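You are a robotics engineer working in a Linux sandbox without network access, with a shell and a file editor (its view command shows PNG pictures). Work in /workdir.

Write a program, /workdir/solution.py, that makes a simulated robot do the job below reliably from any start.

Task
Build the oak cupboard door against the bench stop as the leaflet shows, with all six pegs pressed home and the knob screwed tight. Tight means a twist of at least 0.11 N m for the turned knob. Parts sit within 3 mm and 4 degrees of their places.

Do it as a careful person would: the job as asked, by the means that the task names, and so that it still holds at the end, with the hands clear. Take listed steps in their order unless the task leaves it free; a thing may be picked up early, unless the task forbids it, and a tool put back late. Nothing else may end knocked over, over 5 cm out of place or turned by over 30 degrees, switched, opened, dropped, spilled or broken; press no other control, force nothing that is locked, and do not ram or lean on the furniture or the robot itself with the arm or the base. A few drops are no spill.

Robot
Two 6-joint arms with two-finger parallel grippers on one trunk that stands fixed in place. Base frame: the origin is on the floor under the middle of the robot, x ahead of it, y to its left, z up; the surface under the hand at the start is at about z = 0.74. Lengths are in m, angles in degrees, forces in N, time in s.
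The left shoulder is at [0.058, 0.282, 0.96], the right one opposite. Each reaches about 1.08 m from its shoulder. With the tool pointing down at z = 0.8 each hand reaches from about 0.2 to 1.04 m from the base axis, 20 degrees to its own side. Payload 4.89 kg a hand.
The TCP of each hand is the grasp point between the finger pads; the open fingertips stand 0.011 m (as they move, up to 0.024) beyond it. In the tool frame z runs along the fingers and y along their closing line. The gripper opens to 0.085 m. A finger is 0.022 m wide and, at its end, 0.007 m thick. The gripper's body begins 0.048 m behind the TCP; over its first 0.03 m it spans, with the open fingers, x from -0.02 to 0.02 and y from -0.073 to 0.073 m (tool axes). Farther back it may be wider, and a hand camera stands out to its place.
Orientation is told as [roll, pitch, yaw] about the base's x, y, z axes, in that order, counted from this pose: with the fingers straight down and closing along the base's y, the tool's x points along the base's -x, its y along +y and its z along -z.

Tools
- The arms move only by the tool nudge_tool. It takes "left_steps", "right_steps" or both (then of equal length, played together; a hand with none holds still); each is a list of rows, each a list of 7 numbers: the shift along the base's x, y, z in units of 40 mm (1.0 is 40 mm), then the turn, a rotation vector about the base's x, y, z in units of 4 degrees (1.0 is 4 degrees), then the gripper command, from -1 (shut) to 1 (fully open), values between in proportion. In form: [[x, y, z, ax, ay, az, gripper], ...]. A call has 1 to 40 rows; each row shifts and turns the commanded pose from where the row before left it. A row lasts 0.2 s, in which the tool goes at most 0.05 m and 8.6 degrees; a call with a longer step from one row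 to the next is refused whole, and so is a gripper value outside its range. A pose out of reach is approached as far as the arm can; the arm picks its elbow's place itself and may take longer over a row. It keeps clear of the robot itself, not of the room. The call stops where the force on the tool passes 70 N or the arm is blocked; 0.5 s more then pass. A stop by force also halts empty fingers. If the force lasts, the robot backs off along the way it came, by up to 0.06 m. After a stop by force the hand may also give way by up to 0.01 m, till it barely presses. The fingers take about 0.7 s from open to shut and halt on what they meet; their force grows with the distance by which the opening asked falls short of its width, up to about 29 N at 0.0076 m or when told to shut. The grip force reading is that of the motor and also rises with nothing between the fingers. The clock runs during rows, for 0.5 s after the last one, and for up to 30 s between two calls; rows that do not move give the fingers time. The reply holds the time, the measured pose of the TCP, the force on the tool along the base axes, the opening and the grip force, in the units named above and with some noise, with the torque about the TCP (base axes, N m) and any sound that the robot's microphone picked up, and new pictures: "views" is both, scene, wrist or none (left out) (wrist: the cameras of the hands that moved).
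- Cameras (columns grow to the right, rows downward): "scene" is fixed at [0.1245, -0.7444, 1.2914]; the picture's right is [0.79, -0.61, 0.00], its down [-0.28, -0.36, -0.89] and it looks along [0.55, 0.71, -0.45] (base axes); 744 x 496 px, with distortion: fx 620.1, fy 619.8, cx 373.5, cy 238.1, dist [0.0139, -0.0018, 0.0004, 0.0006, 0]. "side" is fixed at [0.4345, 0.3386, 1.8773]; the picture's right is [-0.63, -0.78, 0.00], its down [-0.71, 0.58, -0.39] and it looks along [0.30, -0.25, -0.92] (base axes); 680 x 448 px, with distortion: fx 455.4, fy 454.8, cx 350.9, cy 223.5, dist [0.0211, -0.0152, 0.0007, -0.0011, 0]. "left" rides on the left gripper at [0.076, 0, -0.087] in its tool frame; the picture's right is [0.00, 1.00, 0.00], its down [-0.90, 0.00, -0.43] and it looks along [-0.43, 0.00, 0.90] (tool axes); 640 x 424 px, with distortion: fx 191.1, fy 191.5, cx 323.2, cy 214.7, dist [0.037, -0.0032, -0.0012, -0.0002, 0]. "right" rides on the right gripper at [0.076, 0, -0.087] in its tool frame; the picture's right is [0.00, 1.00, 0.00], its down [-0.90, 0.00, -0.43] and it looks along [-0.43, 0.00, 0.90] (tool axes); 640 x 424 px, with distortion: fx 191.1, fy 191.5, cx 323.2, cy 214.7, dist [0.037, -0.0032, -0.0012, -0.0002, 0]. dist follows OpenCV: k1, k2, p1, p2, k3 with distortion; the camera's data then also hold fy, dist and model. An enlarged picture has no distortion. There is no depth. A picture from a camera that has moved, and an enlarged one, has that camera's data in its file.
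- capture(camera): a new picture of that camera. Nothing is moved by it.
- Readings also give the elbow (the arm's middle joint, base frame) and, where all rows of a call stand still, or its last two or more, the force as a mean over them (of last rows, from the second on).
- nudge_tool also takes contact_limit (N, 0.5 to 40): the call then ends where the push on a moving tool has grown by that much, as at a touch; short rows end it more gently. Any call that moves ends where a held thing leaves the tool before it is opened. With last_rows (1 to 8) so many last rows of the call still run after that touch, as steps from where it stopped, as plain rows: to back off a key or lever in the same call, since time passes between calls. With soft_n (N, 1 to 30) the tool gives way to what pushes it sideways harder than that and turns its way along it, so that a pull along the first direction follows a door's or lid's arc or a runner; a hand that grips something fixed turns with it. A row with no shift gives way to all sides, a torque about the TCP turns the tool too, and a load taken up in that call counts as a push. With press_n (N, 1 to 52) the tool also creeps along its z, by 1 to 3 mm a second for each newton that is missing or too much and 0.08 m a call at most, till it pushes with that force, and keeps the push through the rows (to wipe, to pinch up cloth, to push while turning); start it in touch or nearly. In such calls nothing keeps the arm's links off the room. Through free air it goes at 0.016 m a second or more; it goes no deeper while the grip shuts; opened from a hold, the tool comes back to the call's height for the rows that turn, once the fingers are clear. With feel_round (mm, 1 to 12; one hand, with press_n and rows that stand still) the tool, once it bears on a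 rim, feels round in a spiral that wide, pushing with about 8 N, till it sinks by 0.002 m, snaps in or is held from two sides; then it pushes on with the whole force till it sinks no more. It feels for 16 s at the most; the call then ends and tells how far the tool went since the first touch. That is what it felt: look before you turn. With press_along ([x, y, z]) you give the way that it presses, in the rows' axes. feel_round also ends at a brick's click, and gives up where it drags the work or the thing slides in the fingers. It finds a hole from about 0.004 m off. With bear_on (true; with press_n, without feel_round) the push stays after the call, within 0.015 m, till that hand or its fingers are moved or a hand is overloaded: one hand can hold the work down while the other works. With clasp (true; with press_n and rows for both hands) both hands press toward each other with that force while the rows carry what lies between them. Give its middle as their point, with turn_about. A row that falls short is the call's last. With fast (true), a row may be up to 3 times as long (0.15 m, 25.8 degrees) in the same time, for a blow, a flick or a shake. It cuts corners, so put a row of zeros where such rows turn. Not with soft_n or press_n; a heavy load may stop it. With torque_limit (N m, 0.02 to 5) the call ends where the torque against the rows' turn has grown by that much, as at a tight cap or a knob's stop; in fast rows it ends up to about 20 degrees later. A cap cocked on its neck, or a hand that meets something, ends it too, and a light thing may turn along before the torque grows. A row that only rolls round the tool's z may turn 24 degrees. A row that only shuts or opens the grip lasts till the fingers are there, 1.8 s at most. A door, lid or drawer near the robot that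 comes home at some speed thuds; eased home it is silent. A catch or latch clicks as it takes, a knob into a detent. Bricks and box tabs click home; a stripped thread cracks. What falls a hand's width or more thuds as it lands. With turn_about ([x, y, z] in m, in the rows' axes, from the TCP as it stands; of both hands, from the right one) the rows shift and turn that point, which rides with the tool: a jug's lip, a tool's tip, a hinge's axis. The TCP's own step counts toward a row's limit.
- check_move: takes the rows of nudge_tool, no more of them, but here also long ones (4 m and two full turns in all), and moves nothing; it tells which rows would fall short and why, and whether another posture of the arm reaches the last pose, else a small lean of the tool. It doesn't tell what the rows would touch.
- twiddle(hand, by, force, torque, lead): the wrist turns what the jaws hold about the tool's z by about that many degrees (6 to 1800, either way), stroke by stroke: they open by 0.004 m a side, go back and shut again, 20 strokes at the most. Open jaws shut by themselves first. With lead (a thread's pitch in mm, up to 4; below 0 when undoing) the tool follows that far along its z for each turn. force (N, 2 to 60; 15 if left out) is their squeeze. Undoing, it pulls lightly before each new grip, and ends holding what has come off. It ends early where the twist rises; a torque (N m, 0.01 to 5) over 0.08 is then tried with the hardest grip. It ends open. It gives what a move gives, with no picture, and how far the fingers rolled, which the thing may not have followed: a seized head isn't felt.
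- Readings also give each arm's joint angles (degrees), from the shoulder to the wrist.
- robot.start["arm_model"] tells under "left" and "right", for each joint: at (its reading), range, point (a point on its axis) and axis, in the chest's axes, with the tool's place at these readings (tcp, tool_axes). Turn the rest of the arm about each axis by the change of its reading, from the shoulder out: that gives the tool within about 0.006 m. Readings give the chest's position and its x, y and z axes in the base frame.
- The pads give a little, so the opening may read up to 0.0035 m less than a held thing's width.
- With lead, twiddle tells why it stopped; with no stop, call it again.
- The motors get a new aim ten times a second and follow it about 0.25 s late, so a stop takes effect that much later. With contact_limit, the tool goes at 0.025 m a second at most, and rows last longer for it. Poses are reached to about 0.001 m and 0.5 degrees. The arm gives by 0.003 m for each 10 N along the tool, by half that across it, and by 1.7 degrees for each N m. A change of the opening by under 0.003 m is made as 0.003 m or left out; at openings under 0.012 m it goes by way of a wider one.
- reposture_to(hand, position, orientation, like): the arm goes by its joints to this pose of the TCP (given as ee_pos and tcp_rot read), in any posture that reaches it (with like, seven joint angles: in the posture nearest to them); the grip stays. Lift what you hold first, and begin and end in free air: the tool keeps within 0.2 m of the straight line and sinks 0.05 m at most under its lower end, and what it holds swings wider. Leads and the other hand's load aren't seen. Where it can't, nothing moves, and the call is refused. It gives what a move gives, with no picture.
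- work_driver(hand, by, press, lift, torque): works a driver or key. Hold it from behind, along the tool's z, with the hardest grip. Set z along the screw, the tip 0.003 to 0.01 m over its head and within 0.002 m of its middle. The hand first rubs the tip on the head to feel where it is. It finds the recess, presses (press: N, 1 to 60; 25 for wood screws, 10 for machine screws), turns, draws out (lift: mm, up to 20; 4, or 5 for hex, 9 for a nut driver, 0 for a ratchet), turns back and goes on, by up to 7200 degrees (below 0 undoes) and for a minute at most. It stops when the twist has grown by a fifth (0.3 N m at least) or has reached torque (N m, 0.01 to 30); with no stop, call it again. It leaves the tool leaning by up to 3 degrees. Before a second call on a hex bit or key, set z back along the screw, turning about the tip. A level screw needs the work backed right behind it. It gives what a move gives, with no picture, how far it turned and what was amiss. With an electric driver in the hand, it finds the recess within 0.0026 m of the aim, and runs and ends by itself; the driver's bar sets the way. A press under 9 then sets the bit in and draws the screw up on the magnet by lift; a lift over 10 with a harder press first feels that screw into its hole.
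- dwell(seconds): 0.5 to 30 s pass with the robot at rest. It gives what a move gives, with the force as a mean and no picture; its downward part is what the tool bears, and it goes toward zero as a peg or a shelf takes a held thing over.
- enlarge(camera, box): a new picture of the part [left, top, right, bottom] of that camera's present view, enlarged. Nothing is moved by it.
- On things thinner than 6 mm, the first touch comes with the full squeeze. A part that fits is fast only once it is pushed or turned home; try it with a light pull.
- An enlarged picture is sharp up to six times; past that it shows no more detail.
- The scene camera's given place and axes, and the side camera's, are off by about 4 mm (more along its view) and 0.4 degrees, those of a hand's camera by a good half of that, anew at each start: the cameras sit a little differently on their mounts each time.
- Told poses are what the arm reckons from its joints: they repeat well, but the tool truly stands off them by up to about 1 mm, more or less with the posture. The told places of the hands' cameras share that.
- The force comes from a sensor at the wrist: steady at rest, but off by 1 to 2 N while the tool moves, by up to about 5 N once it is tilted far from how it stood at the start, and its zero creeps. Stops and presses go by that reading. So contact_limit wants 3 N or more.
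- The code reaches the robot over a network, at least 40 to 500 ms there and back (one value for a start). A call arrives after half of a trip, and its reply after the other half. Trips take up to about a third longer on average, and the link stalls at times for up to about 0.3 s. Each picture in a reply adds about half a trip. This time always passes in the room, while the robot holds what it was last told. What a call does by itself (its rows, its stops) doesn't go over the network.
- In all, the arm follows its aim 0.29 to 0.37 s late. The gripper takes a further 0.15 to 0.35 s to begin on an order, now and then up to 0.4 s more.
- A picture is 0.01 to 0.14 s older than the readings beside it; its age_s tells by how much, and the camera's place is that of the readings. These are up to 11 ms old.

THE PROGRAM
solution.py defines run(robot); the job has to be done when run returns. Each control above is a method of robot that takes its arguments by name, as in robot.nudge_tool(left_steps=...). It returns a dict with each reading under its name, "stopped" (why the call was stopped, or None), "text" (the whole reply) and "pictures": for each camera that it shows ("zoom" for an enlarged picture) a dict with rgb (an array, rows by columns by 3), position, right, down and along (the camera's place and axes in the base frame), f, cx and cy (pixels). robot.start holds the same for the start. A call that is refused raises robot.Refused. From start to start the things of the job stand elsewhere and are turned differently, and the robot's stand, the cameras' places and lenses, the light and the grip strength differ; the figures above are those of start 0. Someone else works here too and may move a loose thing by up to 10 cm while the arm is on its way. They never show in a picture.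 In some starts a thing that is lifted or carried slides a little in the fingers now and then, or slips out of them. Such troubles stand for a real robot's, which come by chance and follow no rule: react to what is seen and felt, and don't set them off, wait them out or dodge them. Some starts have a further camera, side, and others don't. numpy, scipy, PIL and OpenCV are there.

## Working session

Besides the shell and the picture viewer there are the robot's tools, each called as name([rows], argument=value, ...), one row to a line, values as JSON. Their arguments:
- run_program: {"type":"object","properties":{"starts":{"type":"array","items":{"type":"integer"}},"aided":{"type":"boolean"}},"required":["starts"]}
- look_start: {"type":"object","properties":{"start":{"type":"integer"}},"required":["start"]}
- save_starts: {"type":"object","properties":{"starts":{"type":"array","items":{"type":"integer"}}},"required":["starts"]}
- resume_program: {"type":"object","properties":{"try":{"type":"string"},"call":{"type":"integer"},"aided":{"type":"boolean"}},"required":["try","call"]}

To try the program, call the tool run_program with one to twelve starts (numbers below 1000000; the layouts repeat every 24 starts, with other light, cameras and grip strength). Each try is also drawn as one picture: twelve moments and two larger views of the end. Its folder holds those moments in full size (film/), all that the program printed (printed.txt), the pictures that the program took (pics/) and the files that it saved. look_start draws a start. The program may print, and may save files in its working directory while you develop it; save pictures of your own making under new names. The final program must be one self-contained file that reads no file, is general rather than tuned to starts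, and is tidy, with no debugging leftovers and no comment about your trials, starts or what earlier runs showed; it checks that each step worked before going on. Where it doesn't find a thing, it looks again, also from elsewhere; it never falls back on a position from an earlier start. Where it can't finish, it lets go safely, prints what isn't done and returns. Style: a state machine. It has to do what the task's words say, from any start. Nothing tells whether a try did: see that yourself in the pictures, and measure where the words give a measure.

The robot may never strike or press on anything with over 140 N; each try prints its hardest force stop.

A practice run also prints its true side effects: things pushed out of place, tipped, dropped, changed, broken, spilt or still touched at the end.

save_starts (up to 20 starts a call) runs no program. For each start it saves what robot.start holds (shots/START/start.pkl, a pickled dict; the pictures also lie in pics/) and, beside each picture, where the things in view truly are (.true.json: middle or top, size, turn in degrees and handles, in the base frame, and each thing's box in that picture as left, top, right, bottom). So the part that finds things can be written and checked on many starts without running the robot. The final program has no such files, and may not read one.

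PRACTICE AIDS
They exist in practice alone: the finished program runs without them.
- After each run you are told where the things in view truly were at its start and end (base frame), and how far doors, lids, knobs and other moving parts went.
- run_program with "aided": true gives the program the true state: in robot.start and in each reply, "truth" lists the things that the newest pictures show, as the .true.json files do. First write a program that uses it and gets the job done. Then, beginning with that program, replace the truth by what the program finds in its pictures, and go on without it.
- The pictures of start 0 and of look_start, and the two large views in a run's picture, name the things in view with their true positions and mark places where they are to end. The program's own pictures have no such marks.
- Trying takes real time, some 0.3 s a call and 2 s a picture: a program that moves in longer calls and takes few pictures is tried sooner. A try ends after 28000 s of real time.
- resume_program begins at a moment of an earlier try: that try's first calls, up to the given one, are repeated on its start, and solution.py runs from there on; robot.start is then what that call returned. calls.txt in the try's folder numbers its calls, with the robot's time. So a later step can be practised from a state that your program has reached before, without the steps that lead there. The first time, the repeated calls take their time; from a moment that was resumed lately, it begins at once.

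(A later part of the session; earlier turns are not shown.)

```bash
cd /workdir/dev; cat mk.sh; cat a_base.py b_view.py
```

```text
#!/bin/bash
# usage: mk.sh [final | extra-python-line]
cd /workdir/dev
cat a_base.py b_view.py c_arm.py d_scene.py e_plan.py f_skills.py g_job.py > /tmp/sol.py
if [ "$1" != final ]; then cat devlog.py >> /tmp/sol.py; echo "$1" >> /tmp/sol.py; fi
python3 -m py_compile /tmp/sol.py && cp /tmp/sol.py ../solution.py && wc -l ../solution.py
"""Builds the oak cupboard door against the bench stop.

The hand cameras map the bench and measure every part. A state machine works
through the leaflet's steps, one action at a time, and checks each action by
sight and by touch; after any surprise it lets go and maps the bench anew.
Lengths are in metres, angles in degrees, forces in newtons.
"""
import collections
import contextlib
import copy
import enum
import functools
import itertools
import math

import cv2
import numpy as np
from scipy import ndimage
from scipy.spatial.transform import Rotation

# ------------------------------------------------------------------ the kit
KIT = {"stile": 2, "rack": 1, "rail": 3, "board": 6, "knob": 1, "peg": 6}
BENCH = 0.74                # height of the bench top
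THICK = 0.021               # thickness of stiles, rails and boards
TOP = BENCH + THICK
WIDTH = 0.040               # their common width
TENON_TOP = 0.014           # upper face of tenons and tongues, over the bench
PITCH = 0.125               # from rail to rail
HOLE_IN = 0.015             # from a joint's face to its peg hole
HOLE_R = 0.0042
STILE_LEN = 0.290
STUD_AT = -0.0625           # the knob's stud, along the closing stile
RAIL_BODY, RAIL_LEN, TENON_WIDE = 0.1212, 0.178, 0.024
BOARD_BODY, BOARD_LEN = 0.083, 0.094
STILE_SEAT = (-RAIL_BODY - WIDTH / 2, 0.0, 90.0)    # the closing stile's x, y and yaw in the door
RACK_LEN, RACK_WIDE = 0.125, 0.070
RACK_HOLES = [(u, v) for u in (-0.045, 0.0, 0.045) for v in (-0.021, 0.021)]
PEG_HOME = TOP + 0.017      # a peg's crown when it is pressed home
HOME_WITHIN = 0.0017        # how near its seat a part has to be seen
THREAD_LEAD = 0.001
FIRST_TURN = 140            # how far the knob is turned before the fingers first open
SHEET_LEAN, SHEET_HIGH = 30, 0.31

UP = np.array([0.0, 0.0, 1.0])


class Trouble(Exception):
    """An action did not go as it should; the state machine decides what follows."""


# ------------------------------------------------------------------ geometry
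def wrap(angle, period=360.0):
    return (angle + period / 2) % period - period / 2


def heading(yaw):
    return np.array([math.cos(math.radians(yaw)), math.sin(math.radians(yaw)), 0.0])


def bearing(vector):
    return math.degrees(math.atan2(vector[1], vector[0]))


def turn(rotvec):
    return cv2.Rodrigues(np.radians(np.array(rotvec, float)))[0]


def turn_between(start, end):
    return Rotation.from_matrix(end[:3, :3] @ start[:3, :3].T).as_rotvec(degrees=True)


def length(vectors):
    return np.linalg.norm(vectors, axis=-1)


def unit(vectors):
    return vectors / (length(vectors)[..., None] + 1e-12)


def frame(origin=(0, 0, 0), axes=None):
    pose = np.eye(4)
    pose[:3, 3] = origin
    if axes is not None:
        pose[:3, :3] = axes
    return pose


def flat(x, y, yaw=0.0, z=BENCH):
    """The frame of something that lies level."""
    return frame((x, y, z), turn((0, 0, yaw)))


def upright(point, spin=0.0):
    """The frame of a peg or the knob that stands on its foot."""
    return frame(point, turn((0, 0, spin)) @ turn((0, 90, 0)))


def nudged(pose, change, axes=None):
    """The pose shifted, and turned about its origin, in the given axes or else its own."""
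    axes = pose[:3, :3] if axes is None else axes
    return frame(pose[:3, 3] + axes @ change[:3], turn(axes @ change[3:]) @ pose[:3, :3])


def apply(pose, points):
    return np.asarray(points, float) @ pose[:3, :3].T + pose[:3, 3]


def inverse(pose):
    return np.linalg.inv(pose)


def yaw_of(pose):
    return bearing(pose[:3, 0])


def cloud(low, high, step):
    """Points all over the surface of a box."""
    ticks = [np.linspace(a, b, max(2, math.ceil((b - a) / step) + 1)) for a, b in zip(low, high)]
    points = np.stack(np.meshgrid(*ticks), -1).reshape(-1, 3)
    return points[((points == low) | (points == high)).any(1)]


class Block:
    """A box in the room."""

    def __init__(self, pose, low, high):
        self.pose, self.half = pose @ frame(np.add(low, high) / 2), np.subtract(high, low) / 2

    @property
    def corners(self):
        return apply(self.pose, cloud(-self.half, self.half, math.inf))

    def distance(self, points):
        """How far the points lie outside the box; below 0 they lie inside."""
        out = np.abs((points - self.pose[:3, 3]) @ self.pose[:3, :3]) - self.half
        return length(np.maximum(out, 0)) + np.minimum(out.max(-1), 0)
# ------------------------------------------------------------------ pictures
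FULL_GAP = 0.085
FINGER_WIDE, FINGER_THICK = 0.022, 0.007


def finger_tip(gap):
    """How far the fingertips stand beyond the TCP at this opening."""
    return math.sqrt(0.058 ** 2 - (gap / 2 - 0.006) ** 2) - 0.0341


class View:
    """A picture of a hand camera; its pose follows that camera's calibration."""

    def __init__(self, picture, hand):
        self.rgb = np.asarray(picture["rgb"], np.uint8)
        self.f = float(picture["f"])
        self.centre = np.array([picture["cx"], picture["cy"]], float)
        axes = np.stack([picture["right"], picture["down"], picture["along"]], 1)
        self.told = frame(picture["position"], Rotation.from_matrix(axes).as_matrix())
        self.hand, self.told_tool, self.gap = hand, hand.told_pose, hand.gap

    @property
    def pose(self):
        return frame(self.hand.offset) @ nudged(self.told, self.hand.mount)

    @property
    def tool(self):
        return frame(self.hand.offset) @ self.told_tool

    @property
    def eye(self):
        return self.pose[:3, 3]

    def red(self):
        return cv2.GaussianBlur(self.rgb[..., 0].astype(np.float32), (0, 0), 0.8)

    def tint(self):
        """Two measures of colour that shading leaves alone: how purple and how warm."""
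        r, g, b = cv2.split(np.log(cv2.GaussianBlur(self.rgb.astype(np.float32), (0, 0), 1.0) + 4))
        return np.dstack([r + b - 2 * g, r - b])

    def redness(self):
        """About 150 on the walnut of pegs and knob, 100 on oak and 0 on the bench."""
        return 200 * (self.tint - self.hand.bench_tint).sum(-1)

    def shade(self):
        """Like redness, but higher where it is dark: walnut in the gripper's shadow has no colour."""
        light = cv2.GaussianBlur(self.rgb[..., 1].astype(np.float32), (0, 0), 0.8) / self.hand.bench_light
        return np.maximum(self.redness - 70 * np.log(np.maximum(light, 0.5)), 700 * (0.62 - np.maximum(light, 0.3)))

    def materials(self):
        """Masks of the bench, the lit upper faces of oak, walnut and white paper."""
        purple, warm = cv2.split(self.tint - self.hand.bench_tint)
        bench = (np.abs(purple) < 0.11) & (np.abs(warm) < 0.2) & (self.red > 20)
        light = self.red / np.median(self.red[bench] if bench.any() else self.red)
        masks = {"bench": bench,
                 "oak": (warm > 0.3) & (purple < 0.16) & (light > 1.55),
                 "walnut": (purple > 0.1) & (self.redness > 118) & (light < 1.9) & (self.red > 25),
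                 "paper": (purple > 0.11) & (np.abs(warm) < 0.25) & (light > 1.45)}
        return {name: mask.astype(np.float32) for name, mask in masks.items()}

    def project(self, points):
        local = apply(inverse(self.pose), points)
        return self.f * local[..., :2] / np.maximum(local[..., 2:], 1e-3) + self.centre

    def inside(self, pixels, margin=2):
        rows, columns = self.rgb.shape[:2]
        return ((pixels[..., 0] > margin) & (pixels[..., 0] < columns - 1 - margin)
                & (pixels[..., 1] > margin) & (pixels[..., 1] < rows - 1 - margin))

    def behind_gripper(self, points):
        to_tool = inverse(self.tool)
        local, eye = apply(to_tool, points), apply(to_tool, self.eye)
        hidden = np.zeros(local.shape[:-1], bool)
        for x in (0.0125, 0.0, -0.0125):
            share = (eye[0] - x) / np.maximum(eye[0] - local[..., 0], 1e-6)
            out = np.abs(eye[1] + share * (local[..., 1] - eye[1])) - self.gap / 2
            up = finger_tip(self.gap) - (eye[2] + share * (local[..., 2] - eye[2]))
            finger = (up > -0.002) & (out > -0.002) & (out < 0.010 + 1.5 * np.maximum(up - 0.012, 0))
            hidden |= (share < 1) & (finger | (up > np.where(out > -0.002, 0.035, 0.05)))
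        return hidden


def sample(image, pixels):
    """The image's values at a table of pixels."""
    return cv2.remap(image, np.clip(pixels, -9, 9999).astype(np.float32), None, cv2.INTER_LINEAR,
                     borderMode=cv2.BORDER_REPLICATE)


def paint(image, pixels, value):
    """Fills the convex hull of the pixels."""
    corners = cv2.convexHull(np.round(np.clip(pixels, -9999, 9999) * 16).astype(np.int32))
    cv2.fillConvexPoly(image, corners, value, shift=4)


class Outline:
    """Named points on a part's edges, with each edge's direction and its way to the dark side."""

    def __init__(self, points, tangents, normals, names):
        self.points = np.array(points, float)
        self.tangents = np.broadcast_to(tangents, self.points.shape)
        self.normals = np.broadcast_to(normals, self.points.shape)
        self.names = np.broadcast_to(names, len(self.points))

    def arrays(self):
        return self.points, self.tangents, self.normals, self.names

    def __add__(self, other):
        return Outline(*map(np.concatenate, zip(self.arrays(), other.arrays())))

    def where(self, keep):
        return Outline(*(a[keep] for a in self.arrays()))


def edge(name, start, end, z, step=0.0015):
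    """A straight level edge; the bright face lies to its left."""
    start, end = np.array([*start, z]), np.array([*end, z])
    count = max(4, int(length(end - start) / step))
    tangent = unit(end - start)
    return Outline(np.linspace(start, end, count + 2)[1:-1], tangent, np.cross(tangent, UP), name)


def ring(name, u, v, z, radius, sign):
    ways = np.array([heading(a) for a in range(0, 360, 15)])
    return Outline(np.array([u, v, z]) + radius * ways, np.cross(UP, ways), sign * ways, name)


def long_sides(span, width=WIDTH, z=THICK, step=0.003):
    u, v = span / 2, width / 2
    return edge("right", (-u, -v), (u, -v), z, step) + edge("left", (u, v), (-u, v), z, step)


def ends(span, width=WIDTH, z=THICK):
    u, v = span / 2, width / 2
    return edge("front", (u, -v), (u, v), z) + edge("back", (-u, v), (-u, -v), z)


class Oak:
    """The shape of an oak part: its x runs along it, from its middle on the bench."""
    layer, material, blur, least_redness = "red", "oak", 0.0006, 50

    def __init__(self, body, width, height, edges, extra=(), holes=(), hole_top=THICK):
        self.body, self.width, self.height, self.rim = body, width, height, edges
        self.edges = sum((ring("hole", u, v, hole_top, HOLE_R, -1) for u, v in holes), edges)
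        self.boxes = [((-body / 2, -width / 2, 0), (body / 2, width / 2, height)), *extra]
        self.points = np.concatenate([cloud(low, high, 0.012) for low, high in self.boxes])
        self.core = cloud((0.01 - body / 2, -0.004, height), (body / 2 - 0.01, 0.004, height), 0.01)

    def outline(self, eye):
        """The edges that the part's own body does not hide from the eye."""
        points = self.edges.points
        rise = (self.height - points[:, 2]) / (eye[2] - points[:, 2])
        crossing = points + rise[:, None] * (eye - points)
        return self.edges.where((points[:, 2] > self.height - 0.002)
                                | (np.abs(crossing[:, 0]) > self.body / 2 + 0.001))


class Turned:
    """The shape of a peg or the knob: its x runs from the middle of its head to its foot."""
    material, blur, least_redness = "walnut", 0.0009, 110

    def __init__(self, layer="redness", **profiles):
        self.layer = layer
        ways = np.roll([heading(a) for a in range(0, 360, 12)], 1, axis=1)
        self.pieces = {name: np.concatenate([(x, 0, 0) + r * ways for x, r in profile])
                       for name, profile in profiles.items()}
        self.points = np.concatenate(list(self.pieces.values()))[::3]
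        self.boxes = [(points.min(0), points.max(0)) for points in self.pieces.values()]
        self.crown, self.foot = self.points[:, 0].min(), self.points[:, 0].max()
        self.width = 2 * max(r for _, r in profiles["head"])
        self.core = np.linspace((self.crown + 0.004, 0, 0), (self.foot - 0.006, 0, 0), 8)
        self.rim = self.outline(UP)

    def outline(self, eye):
        """The silhouette from the eye."""
        screen = np.linalg.svd(eye[None])[2][1:].T

        def shown(points):
            return (1e3 * (points - eye) @ screen / ((eye - points) @ unit(eye))[:, None]).astype(np.float32)

        hulls = {name: points[cv2.convexHull(shown(points), returnPoints=False)[:, 0]]
                 for name, points in self.pieces.items()}
        parts = []
        for name, hull in hulls.items():
            loop = np.vstack([hull, hull[:1]])
            run = np.r_[0, np.cumsum(length(np.diff(shown(loop), axis=0)))]
            steps = np.linspace(0, run[-1], 60, endpoint=False)
            points = np.stack([np.interp(steps, run, loop[:, k]) for k in range(3)], 1)
            tangents = unit(np.roll(points, -1, 0) - np.roll(points, 1, 0))
            normals = unit(np.cross(tangents, points - eye))
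            normals *= np.sign(np.sum(normals * (points - hull.mean(0)), 1))[:, None]
            others = [shown(h) for key, h in hulls.items() if key != name]
            free = [all(cv2.pointPolygonTest(h, p.tolist(), True) < -6 for h in others) for p in shown(points)]
            parts.append(Outline(points, tangents, normals, name).where(free))
        return sum(parts[1:], parts[0])


def tongues(span, wide, low=THICK - TENON_TOP, high=TENON_TOP):
    return [((-span / 2, -wide / 2, low), (span / 2, wide / 2, high))]


def on_edge(body, span, wide):
    """The shape of a rail or board that stands on a long side."""
    top = (WIDTH + wide) / 2
    return Oak(body, THICK, WIDTH, long_sides(body - 0.004, THICK, WIDTH) + ends(span, 0.006, top),
               tongues(span, 0.007, WIDTH - top, top))


PEG_PROFILE = {"head": [(-0.008, 0.0047), (-0.0065, 0.0066), (0.008, 0.0066)],
               "stem": [(0.008, 0.0042), (0.023, 0.0042), (0.028, 0.0024)]}
KNOB_PROFILE = {"head": [(-0.0093, 0.004), (-0.008, 0.0088), (-0.004, 0.0138), (0.0034, 0.0138), (0.01, 0.0074)],
                "stem": [(0.01, 0.0074), (0.02, 0.0074)]}
SHAPES = {
    # A stile's mortises open to its right side.
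    "stile": Oak(STILE_LEN, WIDTH, THICK, long_sides(STILE_LEN, step=0.005) + ends(STILE_LEN),
                 [((STUD_AT - 0.003, -0.003, THICK), (STUD_AT + 0.003, 0.003, THICK + 0.009))],
                 [(k * PITCH, HOLE_IN - WIDTH / 2) for k in (-1, 0, 1)]),
    "rack": Oak(RACK_LEN, RACK_WIDE, 0.023,
                long_sides(RACK_LEN, RACK_WIDE, 0.023) + ends(RACK_LEN, RACK_WIDE, 0.023)),
    "rail": Oak(RAIL_BODY, WIDTH, THICK, long_sides(RAIL_BODY) + ends(RAIL_LEN, TENON_WIDE - 0.005, TENON_TOP),
                tongues(RAIL_LEN, TENON_WIDE), [(k * (RAIL_BODY / 2 + HOLE_IN), 0) for k in (-1, 1)], TENON_TOP),
    "board": Oak(BOARD_BODY, WIDTH, THICK, long_sides(BOARD_BODY - 0.003, WIDTH - 0.001, THICK - 0.0005, 0.002)
                 + ends(BOARD_LEN, WIDTH - 0.006, TENON_TOP), tongues(BOARD_LEN, WIDTH)),
    "peg": Turned(**PEG_PROFILE),
    "knob": Turned(**KNOB_PROFILE),
}
PEG_HEAD = Turned(head=PEG_PROFILE["head"])
IN_HAND = {"peg": Turned("shade", **PEG_PROFILE), "knob": Turned("shade", **KNOB_PROFILE)}
ON_EDGE = {"rail": on_edge(RAIL_BODY, RAIL_LEN, TENON_WIDE), "board": on_edge(BOARD_BODY, BOARD_LEN, WIDTH)}


class Edges:
    """For each point of a shape's outline, the nearby pixel where the picture drops most."""

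    def __init__(self, view, shape, pose, reach):
        outline = shape.outline(apply(inverse(pose), view.eye))
        points = apply(pose, outline.points)
        at = view.project(points)
        shown = view.inside(at, 4) & ~view.behind_gripper(points)
        self.view, self.outline = view, outline.where(shown)
        points, at = points[shown], at[shown]
        tangent = unit(view.project(points + 1e-4 * self.outline.tangents @ pose[:3, :3].T) - at)
        outward = (view.project(points + 1e-4 * self.outline.normals @ pose[:3, :3].T) - at) / 1e-4
        across = tangent[:, ::-1] * (1, -1)
        stretch = np.sum(outward * across, 1)
        self.across, self.stretch = across * np.sign(stretch)[:, None], np.abs(stretch) + 1e-6
        self.pixel, self.good = at, np.zeros(len(at), bool)
        if len(at):
            self.search(getattr(view, shape.layer), tangent, np.clip(reach * self.stretch, 2.5, 80))

    def search(self, image, tangent, span):
        steps = np.arange(-2 * math.ceil(span.max()) - 4, 2 * math.ceil(span.max()) + 5) / 2
        line = self.pixel[:, None] + steps[None, :, None] * self.across[:, None]
        profile = sum(sample(image, line + k * tangent[:, None]) for k in (-1, 0, 1)) / 3
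        drop = -ndimage.gaussian_filter1d(profile, 1.5, axis=1, order=1)
        near = np.abs(steps)[None] / span[:, None]
        crest = (near <= 1) & (drop >= ndimage.maximum_filter1d(drop, 3, axis=1)) & self.view.inside(line)
        score = drop * (1 - 0.35 * near ** 2) * crest
        best, index = np.clip(score.argmax(1), 1, len(steps) - 2), np.arange(len(span))
        before, peak, after = (drop[index, best + k] for k in (-1, 0, 1))
        fraction = 0.5 * (before - after) / np.minimum(before - 2 * peak + after, -1e-6)
        inner = profile[index, np.maximum(best - 6, 0)]
        self.good = crest[index, best] & (peak > 0.8 + 0.012 * inner)
        self.pixel = self.pixel + (steps[best] + 0.5 * np.clip(fraction, -1, 1))[:, None] * self.across

    def misfit(self, pose):
        """How far each outline point lies from its edge in the picture, in metres."""
        at = self.view.project(apply(pose, self.outline.points))
        return np.sum((at - self.pixel) * self.across, 1) / self.stretch


def robust_solve(residuals, spread, scale, start):
    """Least squares that ignores outliers; an unknown with a spread of 0 stays as it is."""
    spread, x = np.asarray(spread, float), np.array(start, float)
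    free = np.flatnonzero(spread)
    for _ in range(5):
        r = residuals(x)
        jacobian = np.stack([(residuals(x + 1e-3 * spread * np.eye(len(x))[k]) - r) / 1e-3
                             for k in free], 1)
        weight = 1 / (1 + (r / scale) ** 2) ** 2 / scale ** 2
        normal = jacobian.T @ (jacobian * weight[:, None]) + np.eye(len(free))
        slope = jacobian.T @ (r * weight) + x[free] / spread[free]
        x[free] -= np.linalg.solve(normal, slope) * spread[free]
    return x


LEVEL = (0.01, 0.01, 0, 0, 0, 10)
STANDING = (0.01, 0.01, 0, 0, 0, 0)
ANY_WAY = (0.005, 0.005, 0.003, 5, 5, 5)
IN_FINGERS = (0.001, 0.0003, 0.001, 1, 10, 1)


class Fit:
    """A shape moved onto the edges in the pictures, and how much of it matches there."""

    def __init__(self, views, shape, pose, reach=0.005, spread=LEVEL, axes=np.eye(3)):
        change = np.zeros(6)
        for limit in (reach, reach, max(reach / 2, 0.0015), 0.0015, 0.0015):
            found = [Edges(view, shape, nudged(pose, change, axes), limit) for view in views]
            if sum(f.good.sum() for f in found) < 10:
                break
            change = robust_solve(
                lambda x: np.concatenate([f.misfit(nudged(pose, x, axes))[f.good] for f in found]),
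                spread, limit / 2, change)
        self.shape, self.pose = shape, nudged(pose, change, axes)
        self.names = np.concatenate([f.outline.names for f in found])
        self.hit = np.concatenate([
            f.good & (np.abs(f.misfit(self.pose)) < np.maximum(shape.blur, 1.2 / f.stretch)) for f in found])

    def share(self, *names):
        chosen = np.isin(self.names, names) if names else np.ones(len(self.names), bool)
        return float(self.hit[chosen].mean()) if chosen.sum() >= 4 else 0.0


def calibrate(hand, views, shape, pose):
    """Finds how the hand's camera is mounted, from views of one part; gives that part's fit."""
    change = np.r_[hand.mount, np.zeros(6)]

    def misfits(x):
        hand.mount = x[:6]
        return np.concatenate([f.misfit(nudged(pose, x[6:]))[f.good] for f in found])

    for reach in (0.009, 0.007, 0.004, 0.002, 0.001):
        found = [Edges(view, shape, nudged(pose, change[6:]), reach) for view in views]
        change = robust_solve(misfits, (0.005,) * 3 + (0.5,) * 3 + (0.02, 0.02, 0.003, 0, 0, 5), reach / 2, change)
        hand.mount = change[:6]
    return Fit(views, shape, nudged(pose, change[6:]), 0.0015)
```

```bash
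cd /workdir/dev; cat c_arm.py; cat e_plan.py
```

```text
# ------------------------------------------------------------------ the arms
FINGERS_DOWN = np.diag([-1.0, 1.0, -1.0])
CAMERA_ON_TOOL = frame((0.076, 0, -0.087), Rotation.from_matrix(
    [[0, -0.9026, -0.4305], [1, 0, 0], [0, -0.4305, 0.9026]]).as_matrix())
LENS_F, LENS_CENTRE, PICTURE = 191.1, np.array([323.2, 214.7]), np.array([640, 424])


class Aim:
    """A tool pose. The yaw is not wrapped, so that it tells the wrist's way round. A tilt
    points the fingers away from the camera's side, a lean along their closing line."""

    def __init__(self, point, yaw=0.0, tilt=0.0, lean=0.0):
        self.point = np.array(point, float)
        self.yaw, self.tilt, self.lean = float(yaw), float(tilt), float(lean)

    @property
    def angles(self):
        return np.array([self.yaw, self.tilt, self.lean])

    def axes(self):
        return turn((0, 0, self.yaw)) @ turn((0, -self.tilt, 0)) @ turn((self.lean, 0, 0)) @ FINGERS_DOWN

    @property
    def pose(self):
        return frame(self.point, self.axes)

    def moved(self, shift):
        return Aim(self.point + shift, *self.angles)

    def raised(self, height):
        """Moved up as steeply as the plane of the finger pads allows."""
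        return self.moved(height * unit(UP - self.axes[2, 1] * self.axes[:, 1]))

    def towards(self, other, share):
        return Aim(self.point + share * (other.point - self.point),
                   *(self.angles + share * (other.angles - self.angles)))

    def near(self, other, distance, angle):
        return length(self.point - other.point) < distance and length(self.angles - other.angles) < angle

    @staticmethod
    def of(pose, near_yaw):
        axes = pose[:3, :3] @ FINGERS_DOWN
        return Aim(pose[:3, 3], near_yaw + wrap(bearing(axes[:, 0]) - near_yaw),
                   math.degrees(math.asin(np.clip(axes[2, 0], -1, 1))), bearing(axes[2, :0:-1]))

    @staticmethod
    def placing(local, point, *angles):
        """The aim that brings a point of the tool frame to a point of the room."""
        return Aim(np.asarray(point) - Aim((0, 0, 0), *angles).axes @ local, *angles)

    @staticmethod
    def touching(point, gap, yaw, tilt):
        """The aim that brings the lowest edge of the fingertips to a point."""
        return Aim.placing((np.sign(tilt) * FINGER_WIDE / 2, 0, finger_tip(gap)), point, yaw, tilt)


class Hand:
    """One arm with its gripper and camera."""

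    def __init__(self, robot, readings, name):
        self.robot, self.readings, self.name = robot, readings, name
        self.side = 1 if name == "left" else -1
        self.base = np.array(readings["chest position"]) + (0.06, 0.42 * self.side, 0)
        self.parking = Aim((0.5, 0.55 * self.side, 0.95))
        self.mount = np.zeros(6)            # how the camera sits off its told place
        self.offset = np.zeros(3)           # how the tool stands off its told place
        self.bench_tint = self.bench_light = None
        self.opening = min(self.gap, FULL_GAP)
        self.commanded = self.told_pose
        self.heard_snap = False             # in the latest call

    def read(self, what):
        return self.readings[f"{self.name}_{what}"]

    @property
    def told_pose(self):
        axes = Rotation.from_euler("xyz", self.read("tcp_rot"), degrees=True).as_matrix()
        return frame(self.read("ee_pos"), axes @ FINGERS_DOWN)

    @property
    def pose(self):
        return frame(self.offset) @ self.told_pose

    @property
    def aim(self):
        joints = self.read("joint angles")
        return Aim.of(self.pose, self.side * (joints[6] - joints[0]))

    @property
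    def gap(self):
        return self.read("finger_gap")

    @property
    def force(self):
        return np.array(self.read("wrist_force"))

    @property
    def parked(self):
        return self.aim.near(self.parking, 0.03, 10)

    def aim_for(self, pose):
        """The aim for a tool pose, with the wrist the way round that it can turn."""
        aim = Aim.of(pose, 0)
        return Aim.of(pose, self.wrist(aim)[0])

    def wrist(self, aim):
        """The arm's swing, the middle of its wrist as seen from its base, and the last link's way."""
        centre = aim.point - 0.242 * aim.axes[:, 2] - self.base
        swing = bearing(centre) + self.side * math.degrees(math.asin(0.134 / max(math.hypot(*centre[:2]), 0.2)))
        (x, y, z), (lx, ly, _) = aim.axes[:, 2], heading(swing + 90)
        return swing, centre, np.array([-z * ly, z * lx, x * ly - y * lx])

    def joints(self, aim):
        """The places of the three wrist joints."""
        swing, centre, link = self.wrist(aim)
        first = centre - 0.1 * unit(link)
        return self.base + np.array([centre, first, first + 0.134 * heading(swing + 90 * self.side)])

    def slack(self, aim):
        """How much room the arm has left at this aim, in metres; below 0 it cannot get there."""
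        swing, centre, link = self.wrist(aim)
        size = math.sqrt(link @ link)
        if size < 0.4:
            return -1.0
        link = link / size
        roll = math.degrees(math.atan2(-aim.axes[:, 1] @ link, -aim.axes[:, 0] @ link))
        roll = aim.yaw - swing + wrap(roll - aim.yaw + swing)
        joint = centre - 0.1 * link
        stretch = math.hypot(joint @ heading(swing), joint[2])
        return min(0.808 - stretch, stretch - 0.24, (167 - abs(roll)) * 0.002,
                   centre[0] - 0.26, self.side * centre[1] + 0.72, self.side * aim.point[1] + 0.32)

    def rows(self, path, speed, start=None):
        """Rows from the commanded pose through the aims, eased at both ends of each leg."""
        aims, rows = [start or Aim.of(frame(self.offset) @ self.commanded, self.aim.yaw), *path], []
        last = aims[0].pose
        for a, b in zip(aims, aims[1:]):
            cost = max(length(b.point - a.point) / (0.2 * speed), length(b.angles - a.angles) / 7.5, 1e-6)
            sizes = np.ones(math.ceil(cost + (cost > 2)))
            if len(sizes) > 3:
                sizes[[0, -1]] = 0.5
            for share in np.cumsum(sizes) / sizes.sum():
                pose = a.towards(b, share).pose
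                rows.append([*((pose[:3, 3] - last[:3, 3]) / 0.04).tolist(),
                             *(turn_between(last, pose) / 4).tolist(), 2 * self.opening / FULL_GAP - 1])
                last = pose
        return rows

    def still(self, count):
        return [[0.0] * 6 + [2 * self.opening / FULL_GAP - 1]] * count

    def note(self, reply, rows=()):
        """Takes in a reply and keeps track of the commanded pose, which the robot does not tell."""
        self.readings.update({k: v for k, v in reply.items() if k != "pictures"})
        self.heard_snap = "snap" in reply["text"]
        now, sent = self.told_pose, self.commanded
        for row in rows:
            sent = frame(sent[:3, 3] + 0.04 * np.array(row[:3]), turn(4 * np.array(row[3:6])) @ sent[:3, :3])
        shift, spin = now[:3, 3] - sent[:3, 3], turn_between(sent, now)
        if reply["stopped"] or not rows:
            trust = 1.0
        elif length(self.force) > 6:
            trust = 0.0
        else:
            trust = 0.35 if length(shift) < 0.002 and length(spin) < 1 else 1.0
        self.commanded = frame(sent[:3, 3] + trust * shift, turn(trust * spin) @ sent[:3, :3])
        return reply["stopped"]

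    def play(self, rows, **options):
        """Plays the rows; tells whether a limit among the options ended them."""
        for first in range(0, len(rows), 40):
            part = rows[first:first + 40]
            reply = self.robot.nudge_tool(**{f"{self.name}_steps": part}, views="none", **options)
            stopped = self.note(reply, part)
            if stopped and (not options or "left the tool" in stopped):
                raise Trouble(stopped)
            if stopped:
                return True
            if "out of reach" in reply["text"]:
                raise Trouble(f"the {self.name} arm fell short")
        return False

    def move(self, *path, speed=0.22, still=1):
        self.play(self.rows(path, speed) + self.still(still))

    def feel(self, *path, limit=5):
        """Goes slowly through the aims; tells whether it touched something on the way."""
        return self.play(self.rows(path, 0.1), contact_limit=limit)

    def travel(self, path, opening):
        """Follows a route; the fingers go to the opening once its first leg has lifted them clear."""
        rows = self.rows(path[:1], 0.15)
        self.opening = opening
        self.play(rows + self.rows(path[1:], 0.22, path[0]) + self.still(2))

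    def set_gap(self, gap):
        self.opening = gap
        self.play(self.still(1))

    def withdraw(self):
        """A last resort: sets down what is held, opens the fingers and lifts them clear."""
        for action in (lambda: self.opening == 0 and self.gap > 0.006 and self.feel(self.aim.raised(-0.1)),
                       lambda: self.set_gap(min(self.gap + 0.012, FULL_GAP)),
                       lambda: self.feel(self.aim.moved((-0.01, 0, 0.06)), limit=15)):
            with contextlib.suppress(Trouble, self.robot.Refused):
                action()

    def look(self, points):
        """An enlarged picture that just holds the points."""
        camera = nudged(self.pose @ CAMERA_ON_TOOL, self.mount)
        local = apply(inverse(camera), np.reshape(points, (-1, 3)))
        pixels = np.clip(LENS_F * local[:, :2] / np.maximum(local[:, 2:], 0.01) + LENS_CENTRE, 0, PICTURE)
        low, high = pixels.min(0), pixels.max(0)
        size = PICTURE * np.clip(((high - low) / PICTURE).max(), 1 / 6, 0.8)
        corner = np.clip((low + high - size) / 2, 0, PICTURE - size)
        return self.enlarge([*corner, *(corner + size)])

    def look_at(self, *parts):
        around = cloud((-0.014,) * 3, (0.014,) * 3, math.inf)
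        return self.look(np.concatenate([part.points for part in parts])[:, None] + around)

    def enlarge(self, part):
        reply = self.robot.enlarge(camera=self.name, box=[int(round(v)) for v in part])
        return View(reply["pictures"]["zoom"], self)


# ------------------------------------------------------------------ planning
HOVER = 0.045               # how far over a grip the hand stops to look
DOOR_DEEP = 0.225           # the room in front of the hinge stile that the work needs
MAKESHIFT = 2.0             # the cost of a grip that will only do for laying a part aside
SHOVE_ATTITUDES = ((0, 0), (180, 0), (90, 0), (-90, 0), (90, 35), (-90, 35), (180, 30), (180, 45))   # yaw, tilt

Grip = collections.namedtuple("Grip", "hand part held aim width gap cost")
Carry = collections.namedtuple("Carry", "grip goal aim cost")
Choice = collections.namedtuple("Choice", "hand aim cost")
Shove = collections.namedtuple("Shove", "hand aim end shift cost")


@functools.lru_cache(maxsize=None)
def gripper(gap):
    """Points all over the fingers, and over the rest of the gripper, in the tool frame."""
    tip, half, inner = finger_tip(gap), FINGER_WIDE / 2, gap / 2
    finger = np.r_[cloud((-half, inner, tip - 0.004), (half, inner + FINGER_THICK, tip), 0.006),
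                   cloud((-half, inner, tip - 0.037), (half, inner + 0.0135, tip - 0.004), 0.007)]
    link = np.concatenate([
        cloud((-x, y - 0.02, z), (x, y, z), 0.011)
        for x, y, z in np.linspace((0.013, inner + 0.0135, tip - 0.037), (0.02, 0.073, -0.065), 6)])
    body = [cloud(low, high, 0.018) for low, high in (
        ((-0.02, -0.073, -0.1), (0.02, 0.073, -0.065)), ((-0.04, -0.04, -0.2), (0.04, 0.04, -0.1)),
        ((-0.055, -0.02, -0.125), (-0.035, 0.02, -0.085)), ((0.06, -0.016, -0.118), (0.098, 0.016, -0.084)))]
    return np.r_[finger, finger * (1, -1, 1)], np.concatenate([link, link * (1, -1, 1), *body])


def oak_grips(part):
    """Tool poses across an oak part, with the width gripped and what speaks against each."""
    shape, best = part.shape, {"rail": 0.0, "board": 0.024, "stile": 0.035}[part.kind]
    offsets = {"rail": (0, -0.035, 0.035), "board": (0.024, 0, -0.024), "stile": (0.035, -0.035)}[part.kind]
    depths = (0.018, 0.011) if part.askew else (0.018,)
    for ahead, flip, tilt, depth in itertools.product(offsets, (0, 180), (0, 15, 30, -15), depths):
        point = ahead * heading(flip) + (shape.height - depth + 0.011 * abs(heading(tilt)[1])) * UP
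        local = Aim.placing((0, 0, finger_tip(shape.width)), point, flip, tilt)
        yield part.pose @ local.pose, shape.width, abs(ahead - best) + 0.005 * abs(tilt) + 10 * (0.018 - depth)


def turned_grips(part):
    """Tool poses on a peg or the knob, with the width gripped and what speaks against each."""
    shape, axis, knob = part.shape, part.pose[:3, 0], part.kind == "knob"
    if abs(axis[2]) > 0.8:
        tip = (0, 0, finger_tip(shape.width) - (0.008 if knob else 0.004))
        for yaw, tilt in itertools.product(range(0, 360, 20), (0, 20, 35, 45)):
            rise = 0.002 * (tilt > 20)
            yield Aim.placing(tip, part.centre + rise * UP, yaw, tilt).pose, shape.width, 0.005 * tilt
        return
    floor = part.centre[2] - min(shape.width / 2 - 0.001, 0.011)
    for flip, tilt in itertools.product((0, 180), (-45, -20, 0, 20, 45)):
        yaw = bearing(axis) + flip
        towards_foot = tilt * (1 if flip == 0 else -1) > 0
        back = 0.0035 if towards_foot and abs(tilt) == 45 and not knob else 0.0
        point = np.r_[(part.centre - back * axis)[:2], floor] - 0.006 * np.sign(tilt) * heading(yaw) * (not back)
        aim = Aim.touching(point, shape.width, yaw, tilt)
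        yield aim.pose, shape.width, 0.02 * (tilt > 0) + 0.001 * abs(tilt)
        for roll in (-8, 8, -14, 14):
            rolled = Aim.of(part.pose @ frame(axes=turn((roll, 0, 0))) @ inverse(part.pose) @ aim.pose, yaw)
            rise = (shape.width / 2 + 0.01) * abs(heading(roll)[1])
            yield rolled.raised(rise).pose, shape.width, MAKESHIFT + 0.04 * abs(roll) + 0.001 * abs(tilt)
        for shift in (0.007, 0.012) if tilt == 0 else ():
            yield aim.moved(-shift * axis).pose, shape.width, MAKESHIFT + 20 * shift
    if not knob:
        middle = part.centre + axis * (shape.crown + shape.foot) / 2
        for flip, tilt, aside in itertools.product((90, -90), (0, 20, 45), (0, -0.007, 0.007)):
            yaw, width = bearing(axis) + flip, shape.foot - shape.crown
            point = np.r_[middle[:2], floor] + (aside - 0.005 * np.sign(tilt)) * heading(yaw)
            if tilt < 45 or not aside:
                yield Aim.touching(point, width, yaw, tilt).pose, width, MAKESHIFT + 0.2 + 0.002 * tilt + 20 * abs(aside)


def cheapest(options, surcharge):
    """The option whose cost and surcharge are least together; None if all are endless."""
    best = None
    for option in sorted(options, key=lambda o: o.cost):
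        if option.cost >= (best.cost if best else math.inf):
            break
        cost = option.cost + surcharge(option)
        if cost < (best.cost if best else math.inf):
            best = option._replace(cost=cost)
    return best


class Planner:
    """Chooses hands, grips, places and routes that the arms reach without touching anything."""

    def __init__(self, scene, hands):
        self.scene, self.hands = scene, hands
        self.failed = []                    # aims that led to trouble, to be tried last

    def room(self, hand, aim, gap, blocks, load=None):
        """How near the hand, and what it holds, comes to the blocks, the bench or the leaflet."""
        fingers, body = (apply(aim.pose, points) for points in gripper(round(gap, 3)))
        points = np.r_[fingers, body] if load is None else np.r_[fingers, body, apply(aim.pose, load)]
        leaflet, joints, low = self.scene.leaflet, hand.joints(aim), points[points[:, 2] < BENCH + 0.08]
        rooms = [leaflet.distance(points).min() - 0.008, leaflet.distance(joints).min() - 0.07,
                 body[:, 2].min() - BENCH - 0.005, joints[:, 2].min() - BENCH - 0.1]
        if len(low):
            rooms += [block.distance(low).min() for block in blocks
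                      if length(block.pose[:3, 3] - aim.point) < length(block.half) + 0.2]
        return min(rooms)

    def tightness(self, hand, aim, gap, blocks):
        """A cost for little room at an aim and above it; endless where the hand does not fit."""
        room = self.room(hand, aim, gap, blocks)
        if room < 0.0015 or self.room(hand, aim.raised(HOVER), gap, blocks) < 0.003:
            return math.inf
        return 40 * max(0.0, 0.007 - room)

    def strain(self, hand, aim):
        """A cost for an aim near the arm's limits or near an earlier failure; endless out of reach."""
        slack = min(hand.slack(aim), hand.slack(aim.raised(HOVER + 0.01)))
        if slack < 0 or abs(aim.tilt) > 58:
            return math.inf
        return 4 * max(0.0, 0.025 - slack) + sum(
            0.25 for other, failed in self.failed if other is hand and failed.near(aim, 0.015, 12))

    def effort(self, hand, aim, start):
        """A cost for getting from the start to the aim."""
        if start.near(aim, 0.015, 8):
            return self.strain(hand, aim) - 0.1
        return self.strain(hand, aim) + 0.2 * length(aim.point - start.point) + 3e-4 * abs(aim.yaw - start.yaw)

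    def choose(self, options, gap, *without):
        """The best hand and aim among (tool pose, cost) options."""
        blocks, choices = self.scene.blocks(*without), []
        for hand in self.hands:
            start = hand.aim
            for pose, cost in options:
                aim = hand.aim_for(pose)
                choices.append(Choice(hand, aim, cost + self.effort(hand, aim, start)))
        best = cheapest(choices, lambda c: self.tightness(c.hand, c.aim, gap, blocks))
        return best[:2] if best else (None, None)

    def viewpoint(self, eye, targets, yaw=None, hands=None):
        """A hand and an aim with the camera at the eye, best with that yaw, so that the targets
        are in the picture and the first of them is clear of the fingers."""
        options = []
        for angles in itertools.product((yaw or 0) + np.arange(0, 360, 30), (0, -25, 20)):
            aim = Aim.placing(CAMERA_ON_TOOL[:3, 3], eye, *angles)
            x, y, z = (unit(targets - eye) @ aim.axes).T
            if x[0] > -0.5 * z[0] and all(x < 0.3 * z) and all(abs(y) < 1.2 * z):
                off_yaw = 0 if yaw is None else abs(wrap(aim.yaw - yaw, 180))
                options.append((aim.pose, 0.004 * off_yaw + 0.002 * abs(aim.tilt)))
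        planner = Planner(self.scene, hands or self.hands)
        planner.failed = self.failed
        return planner.choose(options, FULL_GAP)

    def grips(self, part):
        """All the grips on the part that fit, the best first."""
        blocks, grips = self.scene.blocks(part), []
        options = list(oak_grips(part) if isinstance(part.shape, Oak) else turned_grips(part))
        for hand in self.hands:
            start = hand.aim
            for pose, width, cost in options:
                aim = hand.aim_for(pose)
                cost += self.effort(hand, aim, start)
                for spare in (0.011, 0.006) if cost < math.inf else ():
                    tightness = self.tightness(hand, aim, width + spare, blocks)
                    if tightness < math.inf:
                        grips.append(Grip(hand, part, inverse(pose) @ part.pose, aim, width, width + spare,
                                          cost + tightness + 20 * (0.011 - spare)))
        return sorted(grips, key=lambda grip: grip.cost)

    def carry(self, grips, goals, suits=None):
        """The best way to bring a part by one of the grips to one of the goals."""
        options = []
        for grip, goal in itertools.product(grips, goals):
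            aim = grip.hand.aim_for(goal @ inverse(grip.held))
            if abs(aim.lean) < 25 + 20 * (goal[2, 2] < 0.9 and grip.part.askew) and (not suits or suits(grip, aim)):
                cost = self.effort(grip.hand, aim, grip.aim) + 0.3 * length(aim.point - grip.aim.point)
                options.append(Carry(grip, goal, aim, grip.cost + cost + 0.003 * abs(aim.lean)))
        blocks = self.scene.blocks(grips[0].part) if grips else []
        return cheapest(options, lambda c: self.tightness(c.grip.hand, c.aim, c.grip.gap, blocks))

    def free_places(self, part, attitudes):
        """Poses in which the part may be laid aside with room all round it, the handiest first."""
        scene, door = self.scene, self.scene.door
        taken = (scene.heights(part) > 0).astype(np.uint8)
        paint(taken, cells(apply(door, cloud((0.02 - DOOR_DEEP, -0.17, 0), (0, 0.17, 0), math.inf))), 1)
        paint(taken, cells(scene.leaflet.corners), 1)
        edge = scene.from_edge(GRID) + (0.012 if isinstance(part.shape, Oak) else -0.04)
        free = np.minimum(CELL * ndimage.distance_transform_edt(taken == 0), edge).astype(np.float32)
        spots, found = GRID[::10, ::10][free[::10, ::10] > 0.03], []
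        detour = length(spots - part.centre[:2]) + 0.7 * length(spots - apply(door, (-0.2, 0, 0))[:2])
        detour += 3 * np.maximum(np.min([length(spots - hand.base[:2]) for hand in self.hands], 0) - 0.75, 0)
        for axes in attitudes:
            points = part.shape.points @ axes.T
            room = sample(free, cells(spots[:, None] + points[None, :, :2])).min(1)
            found += [(cost + 8 * max(0.045 - r, 0), frame((*spot, BENCH - points[:, 2].min()), axes))
                      for spot, cost, r in zip(spots, detour, room) if r > 0.026]
        return [pose for _, pose in sorted(found, key=lambda pair: pair[0])]

    def lay_aside(self, part, grips, useful=lambda: True):
        """A carry to a free place, if possible to one where the part is then useful."""
        tipped, first = part.shape in ON_EDGE.values(), None
        attitude = turn((0, 90 * (part.kind == "knob" and part.pose[2, 0] < 0.5), 0)) @ turn((40 * tipped, 0, 0))
        poses = self.free_places(part, [turn((0, 0, yaw)) @ attitude for yaw in range(0, 360, 45)]) if grips else []
        for start in range(0, min(len(poses), 1600), 32):
            carry = self.carry(grips[:40], poses[start:start + 32])
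            if carry:
                first = first or carry
                with part.supposed_at(carry.goal):
                    if tipped or useful():
                        return carry
        return first

    def put_down(self, grip):
        """An aim that brings a held part to a free place: lying if the grip allows it, else as it is."""
        part = grip.part
        carry = self.lay_aside(part, [grip]) if part.kind == "peg" else None
        places = [] if carry else self.free_places(part, [part.pose[:3, :3]])
        carry = carry or self.carry([grip], places[:200])
        return carry and carry.aim

    def shove(self, part):
        """A stroke of the shut fingertips that takes the part to where a grip fits, or towards such a place."""
        scene, points, options = self.scene, part.points, []
        blocks, others = scene.blocks(), [*scene.blocks(part), scene.leaflet]
        start = np.r_[points.mean(0)[:2], points[:, 2].min() + 0.002]
        for way, far in itertools.product(range(0, 360, 15), (0.03, 0.08)):
            ahead = heading(way)
            rooms = [min(block.distance(points + share * far * ahead).min() for block in others)
                     for share in np.linspace(0, 1, 7)]
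            if min(rooms) < min(rooms[0], 0.003) - 0.001 or scene.from_edge(start + (far + 0.06) * ahead) < 0:
                continue
            with part.supposed_at(frame(far * ahead) @ part.pose):
                remote = min(length((part.centre - hand.base)[:2]) for hand in self.hands)
                cost = (20 * max(0.025 - rooms[-1], 0) + 10 * max(remote - 0.82, 0) + 2 * far
                        + 2 * (not self.grips(part)))
            for hand, aside, (yaw, tilt) in itertools.product(self.hands, (0, -0.007, 0.007), SHOVE_ATTITUDES):
                overhang = np.ptp(points[:, 2]) * math.tan(math.radians(tilt)) * (yaw == 180)
                behind = start - (((start - points) @ ahead).max() + 0.015 + overhang) * ahead
                aim = hand.aim_for(Aim.touching(behind + aside * heading(way + 90), 0.0, way + yaw, tilt).pose)
                end = aim.moved((far + 0.012) * ahead)
                options.append(Shove(hand, aim, end, far * ahead, cost + self.strain(hand, aim)
                                     + self.strain(hand, end) + 10 * abs(aside) + 0.002 * tilt))
        return cheapest(options, lambda s: self.tightness(s.hand, s.aim, 0.0, blocks) + sum(
            self.tightness(s.hand, s.aim.towards(s.end, share), 0.0, others) / 5 for share in np.linspace(0.2, 1, 5)))

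    def route(self, hand, goal, gap, part=None, held=None):
        """Aims from where the hand is to the goal: up, over all in the way, and down. A load
        goes over bare bench where it can, so that it lands well if it slips."""
        start, scene = hand.aim, self.scene
        blocks, load = scene.blocks(part), None if part is None else apply(held, part.shape.points)
        shell = np.concatenate([*gripper(round(gap, 3)), *([] if part is None else [load])])
        least_slack = min(hand.slack(start), hand.slack(goal), 0.001) - 0.004

        def lifted(aim, height):
            return aim.raised(max(BENCH + height - apply(aim.pose, shell)[:, 2].min(), 0))

        def clear(a, b):
            count = math.ceil(max(length(b.point - a.point) / 0.015, length(b.angles - a.angles) / 6, 1))
            between = [a.towards(b, k / count) for k in range(count + 1)]
            return (all(hand.slack(aim) > least_slack for aim in between)
                    and all(self.room(hand, aim, gap, blocks, load) > 0.0025 for aim in between))

        vias = np.r_[[(start.point[:2] + goal.point[:2]) / 2], GRID[60:340:20, 150:-150:20].reshape(-1, 2)]
        legs = [np.linspace(end.point[:2], vias, 20, axis=1) for end in (start, goal)]
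        risk = np.zeros(GRID.shape[:2], np.float32)
        if part is not None:
            risk += (scene.heights(part) > 0) + 2.0 * (scene.from_edge(GRID) < 0.03)
            paint(risk, cells(apply(scene.door, cloud((0.03, -0.2, 0), (0.2, 0.2, 0), math.inf))), 3)
            risk = cv2.blur(risk, (25, 25))
        costs = sum(length(leg[:, -1] - leg[:, 0]) * (1 + 5 * sample(risk, cells(leg)).mean(1)) for leg in legs)
        costs[0] -= 0.03
        for k in np.argsort(costs)[:80]:
            for height in (0.055, 0.1) if part is None else (0.034, 0.05, 0.08):
                up, down = lifted(start, height), lifted(goal, height)
                before, after = (length(end.point[:2] - vias[k]) for end in (start, goal))
                via = up.towards(down, before / (before + after + 1e-9))
                via = lifted(Aim((*vias[k], via.point[2]), *via.angles), height)
                path = [up, down] if k == 0 else [up, via, down]
                if all(clear(a, b) for a, b in zip(path, path[1:])):
                    return [*path, goal] if down.point[2] > goal.point[2] + 1e-6 else path
        raise Trouble(f"no free route for the {hand.name} hand")
```

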